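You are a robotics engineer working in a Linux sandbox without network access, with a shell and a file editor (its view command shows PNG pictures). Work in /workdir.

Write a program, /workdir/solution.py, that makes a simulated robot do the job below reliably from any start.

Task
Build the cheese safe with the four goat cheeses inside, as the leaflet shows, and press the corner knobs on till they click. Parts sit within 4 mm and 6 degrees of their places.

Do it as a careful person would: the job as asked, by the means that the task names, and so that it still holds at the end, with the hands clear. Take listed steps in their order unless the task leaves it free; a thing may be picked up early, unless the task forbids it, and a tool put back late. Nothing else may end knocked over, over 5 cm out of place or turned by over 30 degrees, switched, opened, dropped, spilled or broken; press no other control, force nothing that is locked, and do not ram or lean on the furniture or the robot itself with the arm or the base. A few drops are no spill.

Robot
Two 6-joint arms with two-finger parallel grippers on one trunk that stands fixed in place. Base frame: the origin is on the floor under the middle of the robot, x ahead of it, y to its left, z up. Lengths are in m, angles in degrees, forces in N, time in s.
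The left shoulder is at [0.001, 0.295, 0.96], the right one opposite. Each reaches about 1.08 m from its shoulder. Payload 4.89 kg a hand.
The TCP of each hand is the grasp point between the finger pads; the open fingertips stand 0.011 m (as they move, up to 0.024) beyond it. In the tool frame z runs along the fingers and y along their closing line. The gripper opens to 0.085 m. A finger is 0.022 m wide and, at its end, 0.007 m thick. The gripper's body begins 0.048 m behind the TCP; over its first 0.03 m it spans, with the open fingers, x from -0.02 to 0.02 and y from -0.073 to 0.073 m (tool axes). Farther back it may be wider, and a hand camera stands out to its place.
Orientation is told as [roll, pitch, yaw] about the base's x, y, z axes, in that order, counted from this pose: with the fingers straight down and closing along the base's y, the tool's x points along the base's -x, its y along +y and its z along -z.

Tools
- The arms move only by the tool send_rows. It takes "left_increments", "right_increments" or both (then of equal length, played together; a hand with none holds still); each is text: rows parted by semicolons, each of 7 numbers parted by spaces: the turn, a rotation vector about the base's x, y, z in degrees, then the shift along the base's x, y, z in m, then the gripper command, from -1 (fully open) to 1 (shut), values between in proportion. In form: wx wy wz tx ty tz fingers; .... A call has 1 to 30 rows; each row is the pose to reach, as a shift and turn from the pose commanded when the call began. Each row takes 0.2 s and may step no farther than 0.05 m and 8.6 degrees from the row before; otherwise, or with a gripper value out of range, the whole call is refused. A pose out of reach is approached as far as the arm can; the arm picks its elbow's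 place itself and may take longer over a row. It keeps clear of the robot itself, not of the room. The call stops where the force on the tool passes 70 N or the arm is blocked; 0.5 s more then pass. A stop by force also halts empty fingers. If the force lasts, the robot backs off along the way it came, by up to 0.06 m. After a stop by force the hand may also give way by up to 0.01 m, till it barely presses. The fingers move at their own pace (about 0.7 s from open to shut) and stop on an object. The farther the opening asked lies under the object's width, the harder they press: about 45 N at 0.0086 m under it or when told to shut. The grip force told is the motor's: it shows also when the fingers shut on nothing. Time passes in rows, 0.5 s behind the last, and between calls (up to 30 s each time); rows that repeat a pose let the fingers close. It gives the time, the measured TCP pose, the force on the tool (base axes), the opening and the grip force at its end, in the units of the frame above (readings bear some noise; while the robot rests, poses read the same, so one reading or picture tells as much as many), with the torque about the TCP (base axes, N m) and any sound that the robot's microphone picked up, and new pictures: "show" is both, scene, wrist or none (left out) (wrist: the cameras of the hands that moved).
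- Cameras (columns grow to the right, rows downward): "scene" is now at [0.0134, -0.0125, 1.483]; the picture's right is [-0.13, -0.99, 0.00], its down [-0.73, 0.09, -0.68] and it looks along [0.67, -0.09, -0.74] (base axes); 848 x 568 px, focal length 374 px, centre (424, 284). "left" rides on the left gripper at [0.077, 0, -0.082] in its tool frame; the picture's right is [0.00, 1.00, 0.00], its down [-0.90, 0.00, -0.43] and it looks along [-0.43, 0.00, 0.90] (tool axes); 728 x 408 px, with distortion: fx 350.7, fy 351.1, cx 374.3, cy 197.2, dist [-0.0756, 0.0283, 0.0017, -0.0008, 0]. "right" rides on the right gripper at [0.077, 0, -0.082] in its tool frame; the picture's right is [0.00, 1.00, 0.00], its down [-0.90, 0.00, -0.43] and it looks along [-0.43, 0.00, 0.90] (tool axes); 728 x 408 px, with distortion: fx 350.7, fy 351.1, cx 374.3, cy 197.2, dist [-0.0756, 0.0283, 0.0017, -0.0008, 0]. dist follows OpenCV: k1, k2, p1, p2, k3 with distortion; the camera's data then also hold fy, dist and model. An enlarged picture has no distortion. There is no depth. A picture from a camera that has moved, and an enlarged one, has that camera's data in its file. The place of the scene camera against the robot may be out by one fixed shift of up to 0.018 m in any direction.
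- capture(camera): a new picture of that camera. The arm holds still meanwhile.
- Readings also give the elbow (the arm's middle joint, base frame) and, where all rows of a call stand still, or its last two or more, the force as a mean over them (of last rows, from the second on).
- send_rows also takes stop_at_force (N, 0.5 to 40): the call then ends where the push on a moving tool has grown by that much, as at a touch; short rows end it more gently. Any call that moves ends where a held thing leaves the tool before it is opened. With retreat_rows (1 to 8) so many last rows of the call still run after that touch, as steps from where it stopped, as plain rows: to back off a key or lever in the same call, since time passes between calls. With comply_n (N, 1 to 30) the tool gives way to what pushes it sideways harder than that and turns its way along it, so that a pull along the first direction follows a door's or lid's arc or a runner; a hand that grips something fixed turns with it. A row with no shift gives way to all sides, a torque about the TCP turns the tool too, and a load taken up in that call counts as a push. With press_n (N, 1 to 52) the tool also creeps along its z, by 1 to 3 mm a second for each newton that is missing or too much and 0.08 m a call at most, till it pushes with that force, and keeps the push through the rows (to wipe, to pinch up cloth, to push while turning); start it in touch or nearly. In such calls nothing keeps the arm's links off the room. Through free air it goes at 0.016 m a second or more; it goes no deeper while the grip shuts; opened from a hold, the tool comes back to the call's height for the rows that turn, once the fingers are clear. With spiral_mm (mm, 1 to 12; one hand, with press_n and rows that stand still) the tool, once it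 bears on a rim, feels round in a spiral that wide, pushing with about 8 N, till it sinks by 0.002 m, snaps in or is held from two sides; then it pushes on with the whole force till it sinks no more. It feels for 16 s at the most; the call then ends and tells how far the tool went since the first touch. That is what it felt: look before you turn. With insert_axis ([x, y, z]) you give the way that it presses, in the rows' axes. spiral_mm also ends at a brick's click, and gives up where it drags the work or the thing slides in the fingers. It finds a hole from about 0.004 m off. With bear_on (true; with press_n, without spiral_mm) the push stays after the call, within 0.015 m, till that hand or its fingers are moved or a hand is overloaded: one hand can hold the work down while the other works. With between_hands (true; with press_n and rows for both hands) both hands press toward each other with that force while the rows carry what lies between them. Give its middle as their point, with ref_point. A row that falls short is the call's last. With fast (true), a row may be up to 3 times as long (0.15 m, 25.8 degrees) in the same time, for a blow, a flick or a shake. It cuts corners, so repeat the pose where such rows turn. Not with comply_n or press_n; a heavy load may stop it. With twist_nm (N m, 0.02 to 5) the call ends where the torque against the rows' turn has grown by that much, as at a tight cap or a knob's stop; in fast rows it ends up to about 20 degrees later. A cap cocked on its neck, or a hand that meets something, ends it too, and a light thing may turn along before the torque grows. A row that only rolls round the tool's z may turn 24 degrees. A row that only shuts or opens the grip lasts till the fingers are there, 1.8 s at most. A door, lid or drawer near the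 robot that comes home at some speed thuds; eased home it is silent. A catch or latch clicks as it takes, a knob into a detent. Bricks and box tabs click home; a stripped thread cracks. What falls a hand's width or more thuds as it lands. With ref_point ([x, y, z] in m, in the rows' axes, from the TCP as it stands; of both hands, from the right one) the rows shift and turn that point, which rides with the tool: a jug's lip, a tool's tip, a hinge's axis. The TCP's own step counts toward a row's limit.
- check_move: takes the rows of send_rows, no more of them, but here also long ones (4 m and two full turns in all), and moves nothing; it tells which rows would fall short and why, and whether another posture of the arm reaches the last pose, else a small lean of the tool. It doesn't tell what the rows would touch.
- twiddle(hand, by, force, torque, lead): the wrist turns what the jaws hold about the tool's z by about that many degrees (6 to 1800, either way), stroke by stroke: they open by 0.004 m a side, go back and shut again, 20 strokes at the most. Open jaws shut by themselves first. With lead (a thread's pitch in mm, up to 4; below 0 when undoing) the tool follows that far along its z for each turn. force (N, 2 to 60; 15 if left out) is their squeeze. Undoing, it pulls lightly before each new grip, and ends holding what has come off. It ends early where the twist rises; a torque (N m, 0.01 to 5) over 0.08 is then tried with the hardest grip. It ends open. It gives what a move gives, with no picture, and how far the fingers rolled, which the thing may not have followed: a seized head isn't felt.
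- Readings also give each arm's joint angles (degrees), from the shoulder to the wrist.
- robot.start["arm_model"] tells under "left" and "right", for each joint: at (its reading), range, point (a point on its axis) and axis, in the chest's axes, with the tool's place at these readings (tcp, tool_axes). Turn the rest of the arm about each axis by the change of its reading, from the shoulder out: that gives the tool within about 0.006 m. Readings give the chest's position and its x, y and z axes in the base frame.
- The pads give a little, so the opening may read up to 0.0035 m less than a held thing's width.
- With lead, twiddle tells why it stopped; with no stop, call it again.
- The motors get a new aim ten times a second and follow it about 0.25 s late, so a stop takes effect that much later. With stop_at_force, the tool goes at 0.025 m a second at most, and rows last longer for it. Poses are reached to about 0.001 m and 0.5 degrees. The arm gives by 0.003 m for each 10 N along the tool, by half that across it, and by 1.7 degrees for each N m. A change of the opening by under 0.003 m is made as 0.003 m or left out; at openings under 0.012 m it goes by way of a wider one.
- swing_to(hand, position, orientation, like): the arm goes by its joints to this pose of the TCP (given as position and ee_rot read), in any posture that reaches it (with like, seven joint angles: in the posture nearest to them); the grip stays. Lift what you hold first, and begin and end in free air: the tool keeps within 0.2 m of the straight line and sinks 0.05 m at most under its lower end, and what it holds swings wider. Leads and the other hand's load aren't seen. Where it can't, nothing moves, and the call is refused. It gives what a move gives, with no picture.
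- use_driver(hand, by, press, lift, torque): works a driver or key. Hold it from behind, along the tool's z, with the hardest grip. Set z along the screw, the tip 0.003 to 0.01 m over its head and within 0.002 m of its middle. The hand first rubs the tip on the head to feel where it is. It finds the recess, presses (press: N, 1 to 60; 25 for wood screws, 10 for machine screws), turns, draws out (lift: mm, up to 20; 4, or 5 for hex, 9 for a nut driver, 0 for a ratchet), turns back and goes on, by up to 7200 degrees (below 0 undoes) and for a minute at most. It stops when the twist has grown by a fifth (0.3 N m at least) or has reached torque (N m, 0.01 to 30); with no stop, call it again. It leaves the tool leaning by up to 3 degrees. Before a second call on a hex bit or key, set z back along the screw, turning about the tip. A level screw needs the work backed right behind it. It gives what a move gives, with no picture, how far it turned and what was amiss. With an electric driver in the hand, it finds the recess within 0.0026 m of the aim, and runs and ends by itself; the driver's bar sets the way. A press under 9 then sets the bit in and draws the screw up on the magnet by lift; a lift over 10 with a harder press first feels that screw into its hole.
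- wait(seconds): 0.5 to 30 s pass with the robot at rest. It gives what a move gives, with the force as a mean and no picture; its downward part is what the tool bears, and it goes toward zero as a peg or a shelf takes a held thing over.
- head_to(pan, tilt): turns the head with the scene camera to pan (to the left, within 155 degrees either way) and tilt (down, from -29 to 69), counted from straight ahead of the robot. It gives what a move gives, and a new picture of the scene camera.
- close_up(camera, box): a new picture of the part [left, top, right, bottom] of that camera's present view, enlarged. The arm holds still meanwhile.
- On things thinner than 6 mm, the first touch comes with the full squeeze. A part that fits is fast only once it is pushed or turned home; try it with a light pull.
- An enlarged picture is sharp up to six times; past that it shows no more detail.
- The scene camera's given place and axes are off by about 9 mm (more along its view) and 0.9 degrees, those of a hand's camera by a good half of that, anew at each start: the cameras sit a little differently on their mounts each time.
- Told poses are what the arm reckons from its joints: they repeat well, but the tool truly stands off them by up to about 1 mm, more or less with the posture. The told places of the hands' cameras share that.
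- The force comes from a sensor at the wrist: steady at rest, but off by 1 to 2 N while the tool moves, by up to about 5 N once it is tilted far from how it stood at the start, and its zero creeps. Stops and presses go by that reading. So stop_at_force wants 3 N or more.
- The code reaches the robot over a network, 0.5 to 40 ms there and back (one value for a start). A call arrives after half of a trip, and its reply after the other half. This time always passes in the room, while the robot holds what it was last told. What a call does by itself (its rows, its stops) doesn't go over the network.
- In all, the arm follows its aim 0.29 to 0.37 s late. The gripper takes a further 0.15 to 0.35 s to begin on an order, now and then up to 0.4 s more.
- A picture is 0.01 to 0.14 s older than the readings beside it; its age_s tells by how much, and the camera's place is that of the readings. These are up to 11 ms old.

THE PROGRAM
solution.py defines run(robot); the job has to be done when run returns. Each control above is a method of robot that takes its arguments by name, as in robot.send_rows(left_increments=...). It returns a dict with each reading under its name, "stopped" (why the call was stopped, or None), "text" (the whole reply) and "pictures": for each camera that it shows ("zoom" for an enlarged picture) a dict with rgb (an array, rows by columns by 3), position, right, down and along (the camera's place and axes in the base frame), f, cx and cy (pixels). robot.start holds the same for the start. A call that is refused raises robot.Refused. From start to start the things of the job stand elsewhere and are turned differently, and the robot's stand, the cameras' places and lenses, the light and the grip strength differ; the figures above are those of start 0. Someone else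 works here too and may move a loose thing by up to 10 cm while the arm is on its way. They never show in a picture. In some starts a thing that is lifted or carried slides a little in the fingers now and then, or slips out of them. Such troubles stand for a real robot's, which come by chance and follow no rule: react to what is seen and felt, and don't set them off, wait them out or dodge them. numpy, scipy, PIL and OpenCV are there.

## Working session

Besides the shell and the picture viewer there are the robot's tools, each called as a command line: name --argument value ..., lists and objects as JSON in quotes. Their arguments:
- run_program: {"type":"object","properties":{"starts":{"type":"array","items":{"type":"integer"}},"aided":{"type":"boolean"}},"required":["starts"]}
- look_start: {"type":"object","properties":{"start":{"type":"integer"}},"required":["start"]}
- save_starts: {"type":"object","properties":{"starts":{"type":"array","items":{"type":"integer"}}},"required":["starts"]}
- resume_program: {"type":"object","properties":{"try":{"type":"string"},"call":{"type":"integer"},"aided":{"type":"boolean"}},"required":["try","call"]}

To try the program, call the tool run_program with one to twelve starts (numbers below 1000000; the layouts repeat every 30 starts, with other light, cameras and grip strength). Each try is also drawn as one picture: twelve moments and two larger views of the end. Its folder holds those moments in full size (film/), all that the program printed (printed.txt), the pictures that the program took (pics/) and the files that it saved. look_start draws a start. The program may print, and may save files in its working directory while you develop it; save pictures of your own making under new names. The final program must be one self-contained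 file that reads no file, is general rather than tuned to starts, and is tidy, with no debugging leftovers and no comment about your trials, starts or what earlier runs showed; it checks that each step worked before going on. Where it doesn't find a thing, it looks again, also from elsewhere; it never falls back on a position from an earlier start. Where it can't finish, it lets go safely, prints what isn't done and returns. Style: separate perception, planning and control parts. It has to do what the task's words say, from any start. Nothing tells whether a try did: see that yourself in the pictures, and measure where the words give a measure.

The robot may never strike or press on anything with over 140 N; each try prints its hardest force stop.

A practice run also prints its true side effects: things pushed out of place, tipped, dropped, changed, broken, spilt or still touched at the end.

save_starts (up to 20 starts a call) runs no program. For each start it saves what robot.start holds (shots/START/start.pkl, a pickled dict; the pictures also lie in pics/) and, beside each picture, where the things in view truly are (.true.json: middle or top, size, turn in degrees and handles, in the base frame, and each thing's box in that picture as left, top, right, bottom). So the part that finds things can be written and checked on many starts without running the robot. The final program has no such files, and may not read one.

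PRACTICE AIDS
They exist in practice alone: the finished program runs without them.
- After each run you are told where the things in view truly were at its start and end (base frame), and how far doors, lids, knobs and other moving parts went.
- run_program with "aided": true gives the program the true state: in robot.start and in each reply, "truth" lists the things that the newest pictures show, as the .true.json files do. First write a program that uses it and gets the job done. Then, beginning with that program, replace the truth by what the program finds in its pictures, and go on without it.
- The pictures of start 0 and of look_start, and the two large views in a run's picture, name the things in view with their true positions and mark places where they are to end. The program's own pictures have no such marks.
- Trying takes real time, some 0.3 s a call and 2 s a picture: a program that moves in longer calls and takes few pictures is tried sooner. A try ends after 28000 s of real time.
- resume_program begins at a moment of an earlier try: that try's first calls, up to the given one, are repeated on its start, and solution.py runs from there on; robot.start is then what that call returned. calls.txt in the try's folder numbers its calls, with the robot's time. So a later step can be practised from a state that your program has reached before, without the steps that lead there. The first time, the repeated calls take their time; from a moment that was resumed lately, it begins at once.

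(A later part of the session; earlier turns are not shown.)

```bash
cd /workdir; wc -l src/*.py; cat dev/tough.py; cat dev/drops.py; ls
```

```text
    23 src/00_head.py
   231 src/10_geom.py
   241 src/20_kit.py
   351 src/30_view.py
   178 src/35_find.py
   142 src/36_stray.py
   266 src/38_world.py
   392 src/40_plan.py
   234 src/42_rescue.py
   130 src/50_arm.py
   498 src/60_build.py
  2686 total

# ---- practice only: go on after a failed rescue ----
_fill=Builder.fill; _look=Builder.look_for; _S.vain=set(); Builder.PATIENCE=2
def _look2(self,kind):
    if kind in _S.vain: return
    _look(self,kind)
    if self.world.missing(kind): _S.vain.add(kind); _log('NOT FOUND',kind.name,[(t['centre'],t['tilt']) for t in _S.truth if t['name']==_NAMES[kind.name]],show=True)
def _fill2(self,kind):
    if kind is CHEESE and self.world.free_slots(RACK): return
    try: _fill(self,kind)
    except Mishap as m:
        _log('FAILED',kind.name,m,show=True); self.give_up()
        if kind is POST: raise
    except Exception: _log(_tb.format_exc(),show=True); self.give_up()
Builder.fill=_fill2; Builder.look_for=_look2
def _PLAN(r):
    p={}
    for k,n,m in _COUNTS:
        for i in r.permutation(n)[:int(m)+(r.random()<m%1)]: p[k,int(i)]=round(r.uniform(.1,.25),2)
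    return p
_COUNTS=(('rack',1,0),('chee',4,.5),('post',4,3),('gauz',3,2),('fron',1,1),('roof',1,.5),('knob',4,2))

# ---- practice only: open the fingers in the middle of some carries ----
_carry=Builder.carry
def _dropping(self,job,goal):
    key=(job.kind.name[:4],sum(k is job.kind for k,_ in self.world.built))
    if _S.plan is None: _S.plan=_PLAN(np.random.default_rng(int(abs(self.world.floor[0,3]*1e6))%1000+_SEED)); _log('drop plan',_S.plan,show=True)
    if key not in _S.plan or job.slot is None: return _carry(self,job,goal)
    d=_S.plan.pop(key); arm=self.arm
    lifted=raised(arm.aim,self.planner.lift(job.part,arm.aim@inverse(job.grip))); route=self.planner.carry_route(job,lifted,goal)
    rows=[arm.aim,*steps(arm.aim,lifted,0.008),lifted,*route.rows]
    cum=np.cumsum([distance(a,b) for a,b in zip(rows,rows[1:])]); d=0.08+(d-.1)/.15*(min(.25,cum[-1])-.08); k=min(int(np.searchsorted(cum,d)),len(cum)-2); rows=rows[1:k+3]
    while len(rows)>30: arm.play(*rows[:10]); rows=rows[10:]; k-=10
    g=lambda i:1-2*(arm.opening if i<k-1 else job.kind.hold.width+.012)/FULL_OPENING
    arm.readings=self.robot.send_rows(right_increments=';'.join(' '.join('%.5f'%v for v in np.r_[(*difference(arm.aim,r),g(i))]) for i,r in enumerate(rows)))
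    arm.aim=arm.pose; arm.play(arm.aim)
    _log('DROPPED',key,'at %.2f'%d,apply(inverse(self.world.floor),(arm.pose@inverse(job.grip))[:3,3]),show=True)
    self.check_grip(job,arm.look()); _carry(self,job,goal)
Builder.carry=_dropping; _S.plan=None; _SEED=0
def _PLAN(r): return {(k,int(r.integers(n))):round(r.uniform(.1,.25),2) for k,n in(('rack',1),('chee',4),('post',4),('gauz',3),('fron',1),('roof',1),('knob',4))}
class _Done(BaseException): pass
_UNTIL=99
_pick=Builder.pick
def _pick2(self,kind):
    if len(self.world.built)>=_UNTIL: raise _Done
    return _pick(self,kind)
Builder.pick=_pick2
dev
pics
runs
shots
solution.py
src
start0
view
```

```bash
cd /workdir; cat src/00_head.py src/10_geom.py src/20_kit.py
```

```text
"""Builds the cheese safe of the leaflet with the right arm; the left one helps to set fallen parts upright.

The program has four parts: geometry (the shapes of the kit and of the hand), perception (finding
and measuring things in pictures), planning (grasps and collision-free paths) and control (moving
the arm and carrying out the leaflet's steps). Lengths are in metres, angles in degrees, forces in
newtons; a pose is a 4 x 4 matrix in the base frame unless its name says otherwise.
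"""

import collections
import contextlib
import copy
import functools
import itertools
import re
from dataclasses import dataclass, field, replace

import cv2
import numpy as np
from scipy import ndimage
from scipy.optimize import linear_sum_assignment
from scipy.spatial import ConvexHull
from scipy.spatial.transform import Rotation

# ======================================================================================
# Geometry
# ======================================================================================

X, Y, Z = np.eye(3)


def unit(vector):
    return vector / np.maximum(np.linalg.norm(vector, axis=-1, keepdims=True), 1e-12)


def frame(rotation, position):
    result = np.eye(4)
    result[:3, :3] = rotation
    result[:3, 3] = position
    return result


def shift(vector):
    return frame(np.eye(3), vector)


def turn(rotation_vector):
    return frame(Rotation.from_rotvec(rotation_vector, degrees=True).as_matrix(), (0, 0, 0))


def rigid(pose):
    """The pose without the rounding errors that repeated products would blow up."""
    return frame(Rotation.from_matrix(pose[:3, :3]).as_matrix(), pose[:3, 3])


def inverse(pose):
    return frame(pose[:3, :3].T, -pose[:3, :3].T @ pose[:3, 3])


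def apply(pose, points):
    return np.asarray(points) @ pose[:3, :3].T + pose[:3, 3]


def apply_each(poses, points):
    return points @ poses[..., :3, :3].swapaxes(-1, -2) + poses[..., None, :3, 3]


def difference(start, end):
    """The turn and the shift, both about the base's axes, that lead from one pose to another."""
    rotation = Rotation.from_matrix(end[:3, :3] @ start[:3, :3].T)
    return rotation.as_rotvec(degrees=True), end[:3, 3] - start[:3, 3]


def displaced(pose, rotation_vector, vector):
    return frame(turn(rotation_vector)[:3, :3] @ pose[:3, :3], pose[:3, 3] + vector)


def raised(pose, height):
    return shift(height * Z) @ pose


def at_height(pose, other):
    return raised(pose, other[2, 3] - pose[2, 3])


def yaw_of(pose):
    return np.degrees(np.arctan2(pose[1, 0], pose[0, 0]))


def levelled(pose):
    return shift(pose[:3, 3]) @ turn(yaw_of(pose) * Z)


def distance(first, second):
    return np.linalg.norm(first[:3, 3] - second[:3, 3])


def angle_between(first, second):
    return np.degrees(np.arccos(np.clip(unit(first) @ unit(second), -1, 1)))


def turn_between(first, second):
    return np.linalg.norm(difference(first, second)[0])


def tilt_of(pose):
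    return np.degrees(np.arccos(pose[..., 2, 2].clip(-1, 1)))


def about(point, rotation_vector):
    return shift(point) @ turn(rotation_vector) @ shift(-np.asarray(point))


class Solid:
    """The convex hull of some points."""

    def __init__(self, points):
        hull = ConvexHull(points)
        self.corners = hull.points[hull.vertices]
        self.triangles = hull.points[hull.simplices]
        self.planes = np.unique(hull.equations.round(7), axis=0)
        self.centre = self.corners.mean(axis=0)
        self.radius = np.linalg.norm(self.corners - self.centre, axis=1).max()
        normals = hull.equations[:, :3]
        self.edges = np.array([
            [*hull.points[np.delete(hull.simplices[face], corner)], normals[face], normals[other]]
            for face in range(len(normals)) for corner, other in enumerate(hull.neighbors[face])
            if other > face and normals[face] @ normals[other] < 0.9999])

    def gap(self, points):
        """How far points lie outside (a lower bound; negative inside)."""
        return (points @ self.planes[:, :3].T + self.planes[:, 3]).max(axis=-1)

    def hides(self, points, eye, inset):
        """Whether the solid, shrunk by inset, stands between each point and the eye."""
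        height = points @ self.planes[:, :3].T + self.planes[:, 3] + inset
        rate = (eye - points) @ self.planes[:, :3].T
        crossing = -height / np.where(np.abs(rate) < 1e-12, 1e-12, rate)
        enter = np.where(rate < 0, crossing, 0).max(axis=1).clip(0)
        return enter < np.where(rate >= 0, crossing, 1).min(axis=1).clip(max=1)


def box(xs, ys, zs):
    return Solid(list(itertools.product(xs, ys, zs)))


def block(half_x, half_y, bottom, top):
    return box((-half_x, half_x), (-half_y, half_y), (bottom, top))


def circle(radius, height, centre=(0, 0), sides=32):
    angles = np.arange(sides) * 2 * np.pi / sides
    return np.c_[centre[0] + radius * np.cos(angles), centre[1] + radius * np.sin(angles),
                 np.full(sides, height)]


def square(half, height, centre=(0, 0)):
    return np.array([[centre[0] + a * half, centre[1] + b * half, height]
                     for a, b in ((1, 1), (-1, 1), (-1, -1), (1, -1))])


def turned_solid(*profile, sides=32):
    """A convex solid of revolution from (radius, height) pairs."""
    return Solid(np.vstack([circle(radius, height, sides=sides) for radius, height in profile]))


def peg(radius, bottom, top):
    return turned_solid((radius, bottom), (radius, top), sides=16)


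class Shape:
    """A union of solids, with marks (closed lines) on faces that look up."""

    PIECE = 0.002

    def __init__(self, solids, marks=()):
        self.solids = solids
        self.marks = marks
        self.corners = np.vstack([solid.corners for solid in solids])
        self.centre = (self.corners.min(axis=0) + self.corners.max(axis=0)) / 2
        self.radius = np.linalg.norm(self.corners - self.centre, axis=1).max()

    def gap(self, points):
        return np.min([solid.gap(points) for solid in self.solids], axis=0)

    def middle(self, pose):
        return apply(pose, self.centre)

    def moved(self, pose):
        return Shape([Solid(apply(pose, solid.corners)) for solid in self.solids],
                     [apply(pose, mark) for mark in self.marks])

    def __add__(self, other):
        return Shape([*self.solids, *other.solids], [*self.marks, *other.marks])

    def skin(self):
        """Points all over the surface, corners first; the larger a solid, the wider apart."""
        points = []
        for solid in self.solids:
            pitch = np.clip(solid.radius / 3, 0.006, 0.014)
            shares = np.linspace(0, 1, int(4 * solid.radius / pitch) + 2)
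            weights = np.array([[a, b, 1 - a - b] for a in shares for b in shares if a + b < 1.0001])
            cloud = np.vstack([solid.corners, (weights @ solid.triangles).reshape(-1, 3)])
            first = np.unique(np.round(cloud / pitch), axis=0, return_index=True)[1]
            points.append(cloud[np.union1d(first, np.arange(len(solid.corners)))])
        return np.vstack(points)

    def core(self):
        """Some points that lie evenly spread in the shape."""
        points = np.random.default_rng(0).uniform(self.corners.min(axis=0), self.corners.max(axis=0), (4000, 3))
        return points[self.gap(points) < -0.001][:80]

    def _cut(self, edges):
        pieces = []
        for start, end, first, second in edges:
            count = int(np.ceil(np.linalg.norm(end - start) / self.PIECE))
            knots = np.linspace(start, end, count + 1)
            pieces += [[a, b, first, second] for a, b in zip(knots, knots[1:])]
        return np.array(pieces).reshape(-1, 4, 3)

    def pieces(self):
        """Short pieces of the union's edges and marks: two ends and two face normals each."""
        pieces = self._cut(np.vstack([solid.edges for solid in self.solids]))
        middle, first, second = pieces[:, :2].mean(axis=1), pieces[:, 2], pieces[:, 3]
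        beside = [self.gap(middle + 1e-4 * unit(way)) < 0
                  for way in (first - 0.5 * second, second - 0.5 * first, first + second)]
        real = (beside[0] == beside[1]) & ~beside[2]
        lines = [[a, b, Z, Z] for mark in self.marks for a, b in zip(mark, np.roll(mark, 1, axis=0))]
        return np.vstack([pieces[real], self._cut(lines)])

    def sharp(self):
        cosine = np.einsum("ij,ij->i", self.pieces[:, 2], self.pieces[:, 3])
        return (cosine < 0.8) | (cosine > 0.99999)

    def outline(self, eye):
        """The ends of the pieces that show as lines from the eye, given in the shape's frame."""
        facing = np.einsum("ij,ikj->ik", eye - self.pieces[:, 0], self.pieces[:, 2:]) > 0
        shown = (facing[:, 0] != facing[:, 1]) | (facing[:, 0] & self.sharp)
        return self.pieces[shown, 0], self.pieces[shown, 1]

    def hides(self, points, eye, inset):
        hidden = np.zeros(len(points), bool)
        sight = unit(points - eye)
        for solid in self.solids:
            toward = solid.centre - eye
            near = (toward @ toward - (sight @ toward) ** 2 < (solid.radius - inset) ** 2) & ~hidden
            if near.any():
                hidden[near] = solid.hides(points[near], eye, inset)
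        return hidden


@dataclass(frozen=True)
class Hold:
    """How the fingers take a part. Heights count from the part's underside."""

    height: float   # middle of the stretch that the pads close on
    depth: float    # how far the fingertips reach past that
    lowest: float   # no fingertip goes lower
    width: float    # the part's width between the pads
    opening: float  # the opening to come and go with
    step: float     # degrees between the directions in which the fingers may close
    leans: tuple    # how far the fingers may lean about that line, toward the camera's side and from it
    squeeze: float = None  # the grip force for a soft part; others get the full grip


@dataclass(frozen=True)
class Catch:
    """How the fingers can take a part that has fallen."""

    opening: float         # the opening to come with
    places: tuple          # poses on the part; the fingers come down their z and close along their y
    leans: tuple           # how far the fingers may lean about that y
    depths: tuple          # how far the fingertips may reach past a place, the best first
    skews: tuple = (0,)    # how far the pads may slant to the faces until the part is lifted
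    offsets: tuple = (0,)  # how far the part may lie off their middle until they close


@dataclass(frozen=True, eq=False)
class Kind:
    """A sort of part. Its frame lies in the middle of its underside, with z up."""

    name: str
    shape: Shape         # as the cameras see it
    body: Shape          # a simpler form, to keep clear of
    contrasts: tuple     # (upright solid, height, tone): how a section stands out from around it
    symmetry: float      # it is the same after this turn; 0 if it is round
    slots: tuple = ()    # its places in the safe, in the floor's frame
    hold: Hold = None
    catch: Catch = None
    lookalike: float = 0  # it looks much the same after this turn
    echoes: tuple = ()   # and after these shifts
    flips: tuple = ()    # and from afar, once it has fallen, after these turns about its middle
    clear: float = 0.65  # with less of its outline on edges than this, it may have fallen over
    gauze: Shape = None
    stand: Shape = None  # what props it up on the board
    travel: float = 0    # the way from where it can first touch the safe to its place
    force: float = 4     # the push with which it is put in
    press: float = 18    # the push that takes it home where it sticks
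    aside: float = 0     # how far off its place it is held for the camera to see past it

    @property
    def half_width(self):
        return np.abs(self.body.corners[:, :2]).max()

    @property
    def height(self):
        return self.body.corners[:, 2].max()


LIGHTER, BROWNER = (0.12, 0, 0), (-0.3, 0.25, -0.25)
YELLOWER, GREYER = (0, 0.1, 0), (0, -0.1, 0)
GREENER, REDDER = (0, 0, 0.15), (0, 0, -0.5)

CORNERS = ((-1, -1), (1, -1), (1, 1), (-1, 1))
POST_PITCH = 0.075
FLOOR_TOP, SLATE_TOP, RACK_TOP, WALL_TOP, ROOF_TOP, PIN_TOP = 0.03, 0.0305, 0.0415, 0.147, 0.157, 0.168


def on_each_side(offset):
    """A place at the front of the safe, and the same at its right, back and left."""
    return tuple(turn(angle * Z) @ shift(offset) for angle in (0, 90, 180, 270))


def in_each_corner(pitch, height):
    return tuple(shift((a * pitch, b * pitch, height)) for a, b in CORNERS)


def spun(heights, step):
    return tuple(shift(height * Z) @ turn(spin * Z) for height in heights for spin in range(0, 360, step))


def either_way(least, most):
    return tuple(lean for lean in range(-most, most + 1, 15) if abs(lean) >= least)


def describe_floor():
    plate, slate = block(0.095, 0.095, 0, FLOOR_TOP), block(0.063, 0.063, FLOOR_TOP, SLATE_TOP)
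    holes = [square(0.0061, FLOOR_TOP, (a * POST_PITCH, b * POST_PITCH)) for a, b in CORNERS]
    return Kind("floor", Shape([plate], [square(0.063, SLATE_TOP), *holes]), Shape([plate]),
                ((plate, FLOOR_TOP, YELLOWER), (slate, SLATE_TOP, GREYER)), symmetry=90)


def describe_rack():
    slats = [box((-0.062, 0.062), (y - 0.0055, y + 0.0055), (0.007, 0.011))
             for y in np.linspace(-0.0565, 0.0565, 8)]
    handle = [turned_solid((0.006, 0.011), (0.006, 0.05)),
              turned_solid((0.006, 0.05), (0.008, 0.057), (0.008, 0.0666), (0.004, 0.069))]
    grate = block(0.062, 0.062, 0, 0.011)
    return Kind("rack", Shape(slats + handle), Shape([grate, peg(0.008, 0.011, 0.069)]),
                ((grate, 0.011, YELLOWER),), symmetry=180, lookalike=90, slots=(shift(SLATE_TOP * Z),),
                echoes=(0.016 * Y, -0.016 * Y), flips=(90 * Z,),
                hold=Hold(0.062, 0.012, 0.02, 0.016, 0.04, 15, (-30, 30)),
                catch=Catch(0.03, spun((0.061,), 15), either_way(0, 90), (0.01,)))


def describe_cheese():
    wheel = turned_solid((0.0232, 0), (0.025, 0.005), (0.025, 0.017), (0.0235, 0.0213), (0.0231, 0.0218),
                         (0.0225, 0.022))
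    return Kind("cheese", Shape([wheel]), Shape([peg(0.025, 0, 0.022)]), ((wheel, 0.018, LIGHTER),),
                symmetry=0, slots=in_each_corner(0.033, RACK_TOP), force=3, clear=0.75,
                hold=Hold(0.012, 0.008, 0.004, 0.0496, 0.062, 15, (-45, 45), squeeze=6),
                catch=Catch(0.06, spun((0.011,), 15), either_way(0, 90), (0.008, 0.003)))


def describe_post():
    """The grooves face +x and +y."""
    span = (0.019, 0.136)
    column = [box((-0.01, 0.005), (-0.01, 0.005), span), box((0.005, 0.01), (-0.01, -0.004), span),
              box((-0.01, -0.004), (0.005, 0.01), span), box((0.004, 0.01), (0.004, 0.01), span)]
    tenon = Solid(np.vstack([square(0.0045, 0), square(0.006, 0.003), square(0.006, 0.019)]))
    pin = turned_solid((0.004, 0.136), (0.004, 0.154), (0.00225, 0.157))
    shaft, socket = block(0.01, 0.01, *span), block(0.015, 0.015, 0, 0.016)
    return Kind("post", Shape([*column, tenon, pin]), Shape([shaft, tenon, peg(0.004, 0.136, 0.157)]),
                ((socket, 0.004, BROWNER), (socket, 0.014, BROWNER),
                 (shaft, 0.03, LIGHTER), (shaft, 0.08, YELLOWER), (shaft, 0.134, LIGHTER)),
                symmetry=360, lookalike=90, slots=on_each_side((-POST_PITCH, -POST_PITCH, 0.011)),
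                echoes=tuple(step * 0.01 * Z for step in (-2, -1, 1, 2)), flips=(180 * X, 90 * Z, 180 * Z, 270 * Z),
                hold=Hold(0.122, 0.013, 0.03, 0.02, 0.036, 90, (-30, 30)),
                catch=Catch(0.032, spun(np.linspace(0.028, 0.127, 12), 90), either_way(30, 150),
                            (0.008, 0.003, -0.002, -0.0055), (0, 15, -15), (0, 0.004, -0.004)),
                stand=Shape([socket]), travel=0.019, force=8)


def describe_panel(name, tone, slots, symmetry, trim=()):
    """The panel runs along x, and -y is its outer side."""
    rails = [block(0.056, 0.0035, 0, 0.012), block(0.056, 0.0035, 0.105, 0.117)]
    stiles = [Solid([[side * x, face * (0.0035 - bevel), z] for face in (-1, 1)
                     for z, bevel in ((0, 0.0015), (0.003, 0), (0.114, 0), (0.117, 0.0015))
                     for x in (0.056, 0.0693 - bevel)]) for side in (-1, 1)]
    clips = [box((x - 0.01, x + 0.01), (-0.01, 0.01), (0, 0.013)) for x in (-0.05, 0.05)]
    joints = [np.array([(x, -0.003, 0.117), (x, 0.003, 0.117)]) for x in (-0.056, 0.056)]
    sheet = block(0.0693, 0.0035, 0, 0.117)
    edges = tuple(shift(0.0585 * Z) @ turn(side * Y) @ shift((along, 0, out - 0.006)) @ turn(spin * Z)
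                  for side, out in ((0, 0.0585), (90, 0.0693), (180, 0.0585), (270, 0.0693))
                  for along in (-0.04, -0.02, 0, 0.02, 0.04) for spin in (0, 180))
    return Kind(name, Shape([*rails, *stiles, *trim], joints), Shape([sheet, *trim]),
                ((sheet, 0.007, tone), (sheet, 0.112, tone), *((stile, 0.06, tone) for stile in stiles)),
                symmetry, slots, lookalike=180,
                echoes=tuple(step * 0.0045 * X for step in (-3, -2, -1, 1, 2, 3)),
                flips=(180 * X, 180 * Y, 180 * Z, 90 * Y), gauze=Shape([block(0.056, 0.0005, 0.012, 0.105)]),
                hold=Hold(0.111, 0.012, 0.03, 0.007, 0.026, 180, (-25, 25)), stand=Shape(clips),
                catch=Catch(0.022, edges, either_way(0, 45), (0.012, 0.007, 0.003, 0), (0, 18, -18, 32, -32),
                            (0, 0.004, -0.004)),
                travel=WALL_TOP - FLOOR_TOP, force=8)


def describe_roof():
    plate = block(0.095, 0.095, 0, 0.01)
    handle = [turned_solid((0.009, 0.01), (0.009, 0.02)),
              turned_solid((0.009, 0.02), (0.014, 0.024), (0.014, 0.036), (0.009, 0.04))]
    holes = [circle(0.0046, 0.01, (a * POST_PITCH, b * POST_PITCH), 16) for a, b in CORNERS]
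    return Kind("roof", Shape([plate, *handle], [circle(0.015, 0.01), *holes]),
                Shape([plate, peg(0.014, 0.01, 0.04)]),
                ((plate, 0.01, YELLOWER), (handle[1], 0.032, BROWNER)), symmetry=90,
                slots=(shift(WALL_TOP * Z),), hold=Hold(0.03, 0.01, 0.014, 0.028, 0.05, 5, (-60, -30)),
                catch=Catch(0.042, spun((0.03,), 15), either_way(0, 75), (0.01, 0.005)),
                travel=PIN_TOP - WALL_TOP, force=12, aside=0.1)


def describe_knob():
    dome = [(0.00985 * np.cos(angle), 0.012 + 0.011 * np.sin(angle))
            for angle in np.radians((0, 18, 36, 54, 72, 85))]
    cap = turned_solid((0.00985, 0), *dome)
    return Kind("knob", Shape([cap]), Shape([peg(0.01, 0, 0.023)]), ((cap, 0.011, BROWNER),),
                symmetry=0, slots=in_each_corner(POST_PITCH, ROOF_TOP),
                hold=Hold(0.008, 0.005, 0.003, 0.0197, 0.038, 15, (-25, 25)), clear=0.85,
                catch=Catch(0.032, spun((0.007,), 15), either_way(0, 120), (0.007, 0.0035, 0.002)),
                flips=(180 * X, *(angle * axis for angle in (45, 90, 135) for axis in circle(1, 0, sides=8))),
                travel=PIN_TOP - ROOF_TOP, force=12, press=38)


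LABEL = box((-0.031, 0.031), (-0.0038, -0.003), (0.106, 0.116))
CATCH = box((-0.004, 0.004), (-0.0135, -0.003), (0.002, 0.01))
WALLS = on_each_side((0, -POST_PITCH, FLOOR_TOP))

FLOOR = describe_floor()
RACK = describe_rack()
CHEESE = describe_cheese()
POST = describe_post()
PANEL = describe_panel("gauze panel", GREENER, WALLS[1:], 180)
FRONT = describe_panel("front panel", REDDER, WALLS[:1], 360, (LABEL, CATCH))
ROOF = describe_roof()
KNOB = describe_knob()
LEAFLET_STEPS = (RACK, CHEESE, POST, PANEL, FRONT, ROOF, KNOB)

DOWN = turn(180 * Y)
CAMERA_PLACE = np.array([0.077, 0, -0.082])
FULL_OPENING = 0.085
FINGER_HALF_WIDTH = 0.011


def fingertip(opening):
    """How far the fingertips stand beyond the tool's centre; they move on an arc."""
    return np.sqrt(0.0575 ** 2 - (opening / 2 - 0.0055) ** 2) - 0.033


def open_pads():
    """The pads of the open fingers as the hand's camera sees them: rubber and backing, with round ends."""
    tip, radius = 0.0103, 0.005
    side = [(FINGER_HALF_WIDTH, tip - 0.0375),
            *((FINGER_HALF_WIDTH - radius * (1 - np.cos(angle)), tip - radius * (1 - np.sin(angle)))
              for angle in np.radians((0, 30, 60, 90)))]
    return Shape([Solid([(a * x, b * (FULL_OPENING / 2 + y), z) for a in (-1, 1) for x, z in side for y in layer])
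                  for b in (-1, 1) for layer in ((0, 0.0012), (0.0014, 0.0064))])


@functools.lru_cache(maxsize=None)
def fingers(opening):
    """The two fingers in the tool's frame: pad, finger, inner and outer link of each."""
    tip, inner, spread = fingertip(opening), opening / 2, opening / FULL_OPENING
    knuckle_y, knuckle_z = 0.064 + 0.009 * np.sqrt(spread), -0.064 - 0.024 * spread
    pad = [(FINGER_HALF_WIDTH, inner + y, tip + z) for y in (0, 0.007) for z in (0, -0.0375)]
    finger = [(x, inner + y, tip + z) for x, y, z in (
        (0.008, 0.007, -0.008), (0.008, 0.013, -0.016), (0.0135, 0.001, -0.039), (0.0135, 0.013, -0.039),
        (0.0135, 0.031, -0.047), (0.0135, 0.031, -0.058), (0.0135, 0.001, -0.058))]
    inner_link = [(0.02, y, z) for y, z in (
        (inner + 0.003, tip - 0.04), (inner + 0.013, tip - 0.042), (inner + 0.013, tip - 0.05),
        (0.021, -0.08), (0.006, -0.08), (0.006, -0.072))]
    outer_link = [(0.022, y, z) for y, z in (
        (inner + 0.031, tip - 0.047), (knuckle_y, knuckle_z + 0.004), (knuckle_y, knuckle_z - 0.006),
        (0.03, -0.092), (0.02, -0.06))]
    return Shape([Solid([(a * x, side * y, z) for a in (-1, 1) for x, y, z in piece])
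                  for side in (-1, 1) for piece in (pad, finger, inner_link, outer_link)])


@functools.lru_cache(maxsize=None)
def hand(opening):
    """The whole hand in the tool's frame: fingers, palm, body and camera."""
    camera = apply(shift(CAMERA_PLACE) @ turn(-25.4 * Y), block(0.022, 0.026, -0.032, 0.004).corners)
    return fingers(opening) + Shape([block(0.022, 0.04, -0.08, -0.048), peg(0.04, -0.15, -0.075), Solid(camera)])
```

```bash
cd /workdir; cat src/38_world.py; cat src/50_arm.py
```

```text
@dataclass(eq=False)
class Part:
    kind: Kind
    pose: np.ndarray
    views: tuple = ()  # once it has fallen: the views that show how it lies

    @property
    def middle(self):
        return self.kind.shape.middle(self.pose)


@functools.lru_cache(maxsize=None)
def skeleton(posts, roofed):
    """The floor with the posts in the given slots, and perhaps the roof: what the safe is measured by."""
    pieces = [POST.shape.moved(POST.slots[slot]) for slot in posts]
    return sum(pieces + [ROOF.shape.moved(ROOF.slots[0])] * roofed, FLOOR.shape)


class World:
    """What is known of the table: the board, the safe so far, and the parts that are still loose."""

    BOARD_THICKNESS = 0.012
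    STRAY = 0.12  # how far around its last place a thing is looked for
    BACKDROP = Shape([Solid([(x, y, z) for x in (-0.6, 0.6)
                             for y, z in ((0, 0), (0.05, 0.28), (0.3, 0.28), (0.3, 0))])])

    def __init__(self, board):
        self.set_board(board)
        self.built = []     # (kind, slot) of each part in the safe
        self.proud = set()  # the slots whose knobs may not be pressed home
        self.loose = []
        self.stands = []    # a Part for each stand, of the kind that it is for
        self.helper = []    # the bodies of the other arm while it holds a part
        self.palette = None
        self.last_seen = board.pose  # the pose of the part that was lost last

    def set_board(self, board):
        """Takes the table as endless."""
        table, slab = block(1.5, 1.5, -0.1, -self.BOARD_THICKNESS), box(board.xs, board.ys, (-0.1, 0))
        self.board, self.floor, self.ground = board, board.pose.copy(), (Shape([table, slab]), board.pose)

    @property
    def leaflet(self):
        """The body that the leaflet stands in: all behind the board, or behind a part that has fallen there."""
        backs = [apply(inverse(self.board.pose) @ part.pose, part.kind.body.corners)[:, 1].max() + 0.01
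                 for part in self.loose if part.views]
        return self.BACKDROP, self.board.pose @ shift(max([self.board.ys[1], *backs]) * Y)

    def free_slots(self, kind):
        return [slot for slot in range(len(kind.slots)) if (kind, slot) not in self.built]

    def loose_parts(self, kind):
        return [part for part in self.loose if part.kind is kind]

    def missing(self, kind):
        return len(self.free_slots(kind)) - len(self.loose_parts(kind))

    def lose(self, part, under=None):
        """Counts a part as missing, since it was at its place or fell from under a pose."""
        self.loose = [other for other in self.loose if other is not part]
        self.last_seen = part.pose if under is None else at_height(under, self.board.pose)

    def unknown(self):
        """The room over the board in which a missing part may stand, as a list of bodies."""
        heights = [kind.height for kind in LEAFLET_STEPS if self.missing(kind)]
        room = self.board.widened(0.1, 0)
        return [(Shape([box(room.xs, room.ys, (0, max(heights)))]), room.pose)] if heights else []

    def skeleton(self):
        return skeleton(tuple(sorted(slot for kind, slot in self.built if kind is POST)), (ROOF, 0) in self.built)

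    def contents(self):
        """The bodies in the safe that don't belong to its skeleton."""
        return [(kind.body, self.floor @ kind.slots[slot]) for kind, slot in self.built
                if kind not in (POST, ROOF)]

    def around(self, without=None):
        """The bodies around the safe, save for one part and the stand that it is in."""
        stands = [stand for stand in self.stands if without is None or not self.stands_in(without, stand)]
        return ([(part.kind.body, part.pose) for part in self.loose if part is not without]
                + [(stand.kind.stand, stand.pose) for stand in stands])

    @staticmethod
    def stands_in(part, stand):
        return part.kind is stand.kind and distance(part.pose, stand.pose) < 0.02 and tilt_of(part.pose) < 10

    def bodies(self, without=None):
        """All bodies on the board, save for a loose part or a (kind, slot) in the safe."""
        built = [(kind.body, self.floor @ kind.slots[slot]) for kind, slot in self.built if (kind, slot) != without]
        return [(FLOOR.body, self.floor), *built, *self.around(without if isinstance(without, Part) else None)]

    def scenery(self):
        """All that the cameras are known to show, as (sort, shape, pose)."""
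        board, table = self.board, self.board.widened(0.13, 0.012)
        parts = [Part(FLOOR, self.floor), *self.loose,
                 *(Part(kind, self.floor @ kind.slots[slot]) for kind, slot in self.built)]
        return [("board", Shape([box(board.xs, board.ys, (-self.BOARD_THICKNESS, 0))]), board.pose),
                ("table", Shape([box(table.xs, table.ys, (-0.03, -self.BOARD_THICKNESS))]), board.pose),
                *(("stand", stand.kind.stand, stand.pose) for stand in self.stands),
                *(("gauze", part.kind.gauze, part.pose) for part in parts if part.kind.gauze),
                *((part.kind, part.kind.shape, part.pose) for part in parts)]

    def align(self, views):
        sights = [(self.skeleton(), self.floor, [*self.contents(), *self.around()]),
                  *((part.kind.shape, part.pose, self.bodies(part)) for part in self.loose)]
        for view in views:
            align(view, sights)

    def find(self, kind, count, views, area, witnesses, without=None):
        others = [(shape, pose) for shape, pose in self.bodies(without) if shape is not kind.stand]
        return find(kind, count, views, area, others, witnesses)

    def search(self, kind, views):
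        """Adds the parts of a kind that are still missing and stand on the board."""
        for fit in self.find(kind, self.missing(kind), views, self.board.widened(0.1, 0.05), 2):
            self.loose.append(Part(kind, fit.pose))
            if kind.stand:
                self.stands.append(Part(kind, fit.pose))

    def suspects(self, kind, views):
        """Where a missing part may lie by these views, the likeliest first."""
        area = self.board.widened(0.16, 0.07, pitch=0.004)
        if kind not in self.palette.chances:
            return [Part(kind, fit.pose) for fit in self.find(kind, 1, views, area, 1)]
        volume = Volume(kind, views, self.scenery(), self.palette, area, (-0.014, 0.22))
        fits = [measure_stray(kind, guess, views[-6:], self.bodies(), self.ground, self.last_seen)
                for guess in volume.guesses(3)]
        note("suspects", fits, kind, self)
        fits.sort(key=lambda fit: -fit.quality)
        return [Part(kind, fit.pose) for fit in fits if fit.quality > 0.45 and self.has_room(kind, fit.pose)]

    def has_room(self, kind, pose, without=None):
        return not overlaps(kind, pose, [self.ground, *self.bodies(without)], 0.006)

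    def measure_fallen(self, part, views, origin):
        """Fits a fallen part in these views and its earlier ones, and tells whether these bear it out."""
        kind, others = part.kind, [*self.bodies(part), *self.helper]
        part.views = (*part.views, *views)[-4:]
        rough = measure_stray(kind, part.pose, part.views, others, self.ground, origin)
        fit = measure_freely(kind, rough.pose, views, others, 0.001)
        note("fallen", part, rough, fit, self)
        part.pose = settled(kind, fit.pose)
        return fit.convincing and fit.witnesses(40) == len(views) and self.has_room(kind, part.pose, part)

    def find_near(self, part, views):
        area = Area(part.pose, (-self.STRAY, self.STRAY), (-self.STRAY, self.STRAY))
        return self.find(part.kind, 1, views, area, 1, part)

    def measure_loose(self, part, view):
        """Fits a loose part anew and tells whether it is there. If it isn't, it counts as missing."""
        found = self.measure_fallen(part, [view], part.pose) if part.views else self.measure_standing(part, view)
        if not found:
            self.lose(part)
        return found

    def measure_standing(self, part, view):
        """Fits a part that stands, also round about in case it was moved, and tells whether it is there."""
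        fit = measure_surely(part.kind, part.pose, [view], self.bodies(part))
        if fit.quality < max(0.8, part.kind.clear):
            fit = max([fit, *self.find_near(part, [view])], key=lambda fit: fit.quality)
        note("loose", part.kind.name, fit, part.pose)
        turned_round = part.kind is FRONT and turn_between(part.pose, fit.pose) > 60
        if not fit.convincing or fit.quality < part.kind.clear or turned_round:
            return False
        part.pose = fit.pose
        return True

    def notice_moves(self, views, without):
        """Follows those other loose parts that the views show elsewhere now; tells whether there were any."""
        moved = False
        for part in self.loose:
            if part is without or part.kind.stand or part.views:
                continue
            fit = measure(part.kind, part.pose, views, self.bodies(part), 0.002)
            if fit.length > 4000 * part.kind.shape.radius and fit.quality < 0.45:
                found = self.find_near(part, views)
                note("gone", part.kind.name, fit.quality, fit.length, [fit.quality for fit in found])
                if found and found[0].quality > 0.75:
                    part.pose, moved = found[0].pose, True
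        return moved

    def read_label(self, views):
        """Turns the loose front panel the way that its label shows; tells whether the views show that."""
        for part in self.loose_parts(FRONT):
            poses = part.pose, part.pose @ turn(180 * Z)
            evidence = [label_evidence(pose, views, self.bodies(part)) for pose in poses]
            note("label", evidence)
            part.pose = poses[np.argmax(evidence)]
            return max(evidence) > 0.05
        return False

    def take_stock(self, kind, floor, views):
        """Checks the slots of a kind against the views. A part that is off its place counts as loose."""
        spread = (0.003, 0.003, 0.0015, 0.5, 0.5, 2 * bool(kind.symmetry))
        for slot, seat in enumerate(kind.slots):
            filled = (kind, slot) in self.built
            if not filled and not self.missing(kind):
                continue
            fit = fit_shape(kind.shape, floor @ seat, views, spread, self.bodies((kind, slot)),
                            reaches=(0.006, 0.003, 0.0015, 0.001))
            note("placed", kind.name, fit, floor @ seat, slot)
            if fit.length < 3000 * kind.shape.radius or 0.4 < fit.quality < 0.7:
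                continue
            rotation, vector = difference(floor @ seat, fit.pose)
            if kind is KNOB and (vector[2] > 0.002 or not filled) and fit.convincing:
                self.proud.add(slot)
                vector[2] = 0
            self.built = [entry for entry in self.built if entry != (kind, slot)]
            if fit.convincing and np.linalg.norm(vector) < 0.003 and np.linalg.norm(rotation) < 4:
                self.built.append((kind, slot))
            elif fit.convincing:
                self.loose.append(Part(kind, levelled(fit.pose)))
            elif filled:
                self.last_seen = floor @ seat

    def measure_safe(self, views, taken_up=None, held=()):
        """Fits the safe, also round about in case it was moved.

        The pose's slight tilt is the wrist's, and holds for these views alone.
        """

        def fitted(guess, doubt, reaches):
            moved = guess @ inverse(self.floor)
            others = [*((shape, moved @ pose) for shape, pose in self.contents()),
                      *self.around(taken_up), *held]
            return fit_shape(self.skeleton(), guess, views, (doubt, doubt, 0.0007, 0.25, 0.25, 250 * doubt), others,
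                             reaches=reaches)

        fit = fitted(self.floor, 0.002, (0.004, 0.002, 0.001))
        if fit.quality < 0.7:
            kind, level = (FLOOR, 0) if self.free_slots(ROOF) else (ROOF, WALL_TOP)
            area = Area(self.floor @ shift(level * Z), (-self.STRAY, self.STRAY), (-self.STRAY, self.STRAY))
            for _, pose in spot(kind, views, area, 5):
                quarter = 90 * (yaw_of(inverse(self.floor) @ pose) > 45)
                found = fitted(pose @ shift(-level * Z) @ turn(-quarter * Z), 0.006, (0.012, 0.006, 0.003, 0.001))
                if found.length > 300 and found.quality > max(fit.quality + 0.1, 0.7):
                    fit = found
        if fit.convincing:
            self.floor = levelled(fit.pose)
            self.floor[2, 3] = self.board.pose[2, 3]
        return fit


def measure_held(kind, grip, tool, views, others):
    """Fits the part in the hand, which may have slid along the pads or turned between them."""
    guess = tool @ inverse(grip)
    upward = guess[:3, 2]
    closing = unit(np.cross(upward, np.cross(tool[:3, 1], upward)))
    pads = frame(np.column_stack([np.cross(closing, upward), closing, upward]),
                 apply(tool, (fingertip(kind.hold.width) - kind.hold.depth) * Z))
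    twist = 0.5 if kind.symmetry else 0

    def fitted(along, down, swing):
        slid = pads @ shift((along, 0, -down)) @ turn(swing * Y) @ inverse(pads)
        return fit_shape(kind.shape, slid @ guess, views, (0.0012, 0.0005, 0.0008, 0.25, 0.6, twist), others,
                         axes=slid @ pads, reaches=(0.003, 0.0015, 0.001, 0.0006))

    firm = fitted(0, 0, 0)
    if firm.quality > 0.87:
        return firm
    starts = [*itertools.product((0,), (0, 0.004, 0.008, 0.012), (-6, -3, 0, 3, 6)),
              *itertools.product((-0.013, -0.008, -0.004, 0.004, 0.008, 0.013), (0, 0.005), (0,))]
    slipped = max((fitted(*start) for start in starts), key=lambda fit: fit.quality)
    return slipped if slipped.quality > firm.quality + 0.06 else firm




# ======================================================================================
# Control
# ======================================================================================

class Mishap(Exception):
    """A step went wrong; the text says how."""


def steps(start, goal, length=0.049):
    """The poses of a straight move, no farther apart than a row may be."""
    rotation, vector = difference(start, goal)
    count = int(np.ceil(max(np.linalg.norm(vector) / length, np.linalg.norm(rotation) / 8.5, 0.5)))
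    return [displaced(start, rotation * share, vector * share) for share in np.arange(1, count + 1) / count]


def nearest_on(line, pose):
    """The pose on a line of poses that is nearest to this one."""
    options = []
    for start, end in zip(line, line[1:]):
        rotation, vector = difference(start, end)
        share = np.clip((pose - start)[:3, 3] @ vector / max(vector @ vector, 1e-12), 0, 1)
        options.append(displaced(start, share * rotation, share * vector))
    return min(options, key=lambda option: distance(option, pose))


class Arm:
    """One arm with its gripper and its camera."""

    CALL_ROWS = 30

    def __init__(self, robot, side):
        self.robot = robot
        self.side = side
        self.readings = robot.start
        self.aim = self.pose  # the commanded pose, which rows count from
        self.opening = FULL_OPENING
        self.mount = np.eye(4)
        self.strength = 45.0  # the full grip's force
        self.sounds = collections.Counter()

    def reading(self, name):
        return self.readings[f"{self.side}_{name}"]

    @property
    def pose(self):
        rotation = Rotation.from_euler("xyz", self.reading("ee_rot"), degrees=True)
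        return frame(rotation.as_matrix(), self.reading("position")) @ DOWN

    @property
    def width(self):
        return self.reading("gripper_width")

    def holds(self, job, force=1.0):
        """Whether the fingers press on the job's part; they may lie askew on one that has fallen."""
        slack = 0.008 if job.slot is None else 0.003
        return -0.003 < self.width - job.kind.hold.width < slack and self.reading("gripper_force") > force

    def play(self, *poses, **options):
        """Moves through the poses, and tells whether that went without a stop."""
        rows = [row for a, b in zip([self.aim, *poses], poses) for row in steps(a, b)]
        fingers_command = 1 - 2 * self.opening / FULL_OPENING
        start = self.aim
        for first in range(0, len(rows), self.CALL_ROWS):
            batch = rows[first:first + self.CALL_ROWS]
            text = ";".join(" ".join(f"{value:.5f}" for value in np.r_[(*difference(start, row), fingers_command)])
                            for row in batch)
            self.readings = self.robot.send_rows(**{f"{self.side}_increments": text}, **options)
            for heard in re.findall(r"heard:(.*)", self.readings["text"]):
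                self.sounds.update(re.findall(r"\w+", heard.replace("click", "snap")))
            if self.readings["stopped"]:
                self._reckon_aim(nearest_on([start, *batch], self.pose))
                return False
            start = batch[-1]
        self._reckon_aim(start)
        return True

    def _reckon_aim(self, expected):
        """The joints stick a little, so small misses are taken over only in part."""
        rotation, vector = difference(expected, self.pose)
        share = 0.25 if np.linalg.norm(vector) < 0.003 and np.linalg.norm(rotation) < 1.5 else 1
        self.aim = displaced(expected, share * rotation, share * vector)

    def move(self, *poses):
        """Moves through the poses, in what should be free air."""
        for way in (poses, poses[-1:]):
            if not self.play(*way):
                raise Mishap(f"the arm was {self.readings['stopped']}")
            if distance(self.pose, poses[-1]) < 0.003:
                return
        raise Mishap("the arm fell short of its aim")

    def push_down(self, goal, force):
        """Goes over the goal and down to it and beyond, until something bears that force."""
        self.play(at_height(goal, self.aim), raised(goal, -0.005 - 0.0008 * force), stop_at_force=force)
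        return self.pose[2, 3] - goal[2, 3]

    def sink(self):
        """Goes straight down until something bears the hand or what it holds."""
        self.push_down(raised(self.aim, -0.4), 3)

    def set_opening(self, opening):
        self.opening = opening
        self.play(self.aim)

    def open_and_leave(self, opening, goal):
        self.opening = opening
        self.move(self.aim, *steps(self.aim, goal, 0.025))

    def grip(self, job):
        """Closes the fingers on a part, gently if it is soft, and tells whether they hold it."""
        hold = job.kind.hold
        if hold.squeeze is None:
            self.set_opening(0.0)
            self.strength = max(self.reading("gripper_force"), 15.0)
        else:
            self.set_opening(hold.width - max(0.0022, 0.0006 + 0.0095 * hold.squeeze / self.strength))
            for _ in range(4):
                before = self.width
                if self.play(self.aim) and abs(self.width - before) < 0.0005:
                    break
        return self.holds(job, force=2.5)

    def look(self):
        picture = self.robot.capture(camera=self.side)["pictures"][self.side]
        return View({**picture, "position": apply(self.pose, CAMERA_PLACE)}, self.mount,
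                    [(fingers(round(self.width, 3)), self.pose)])
```

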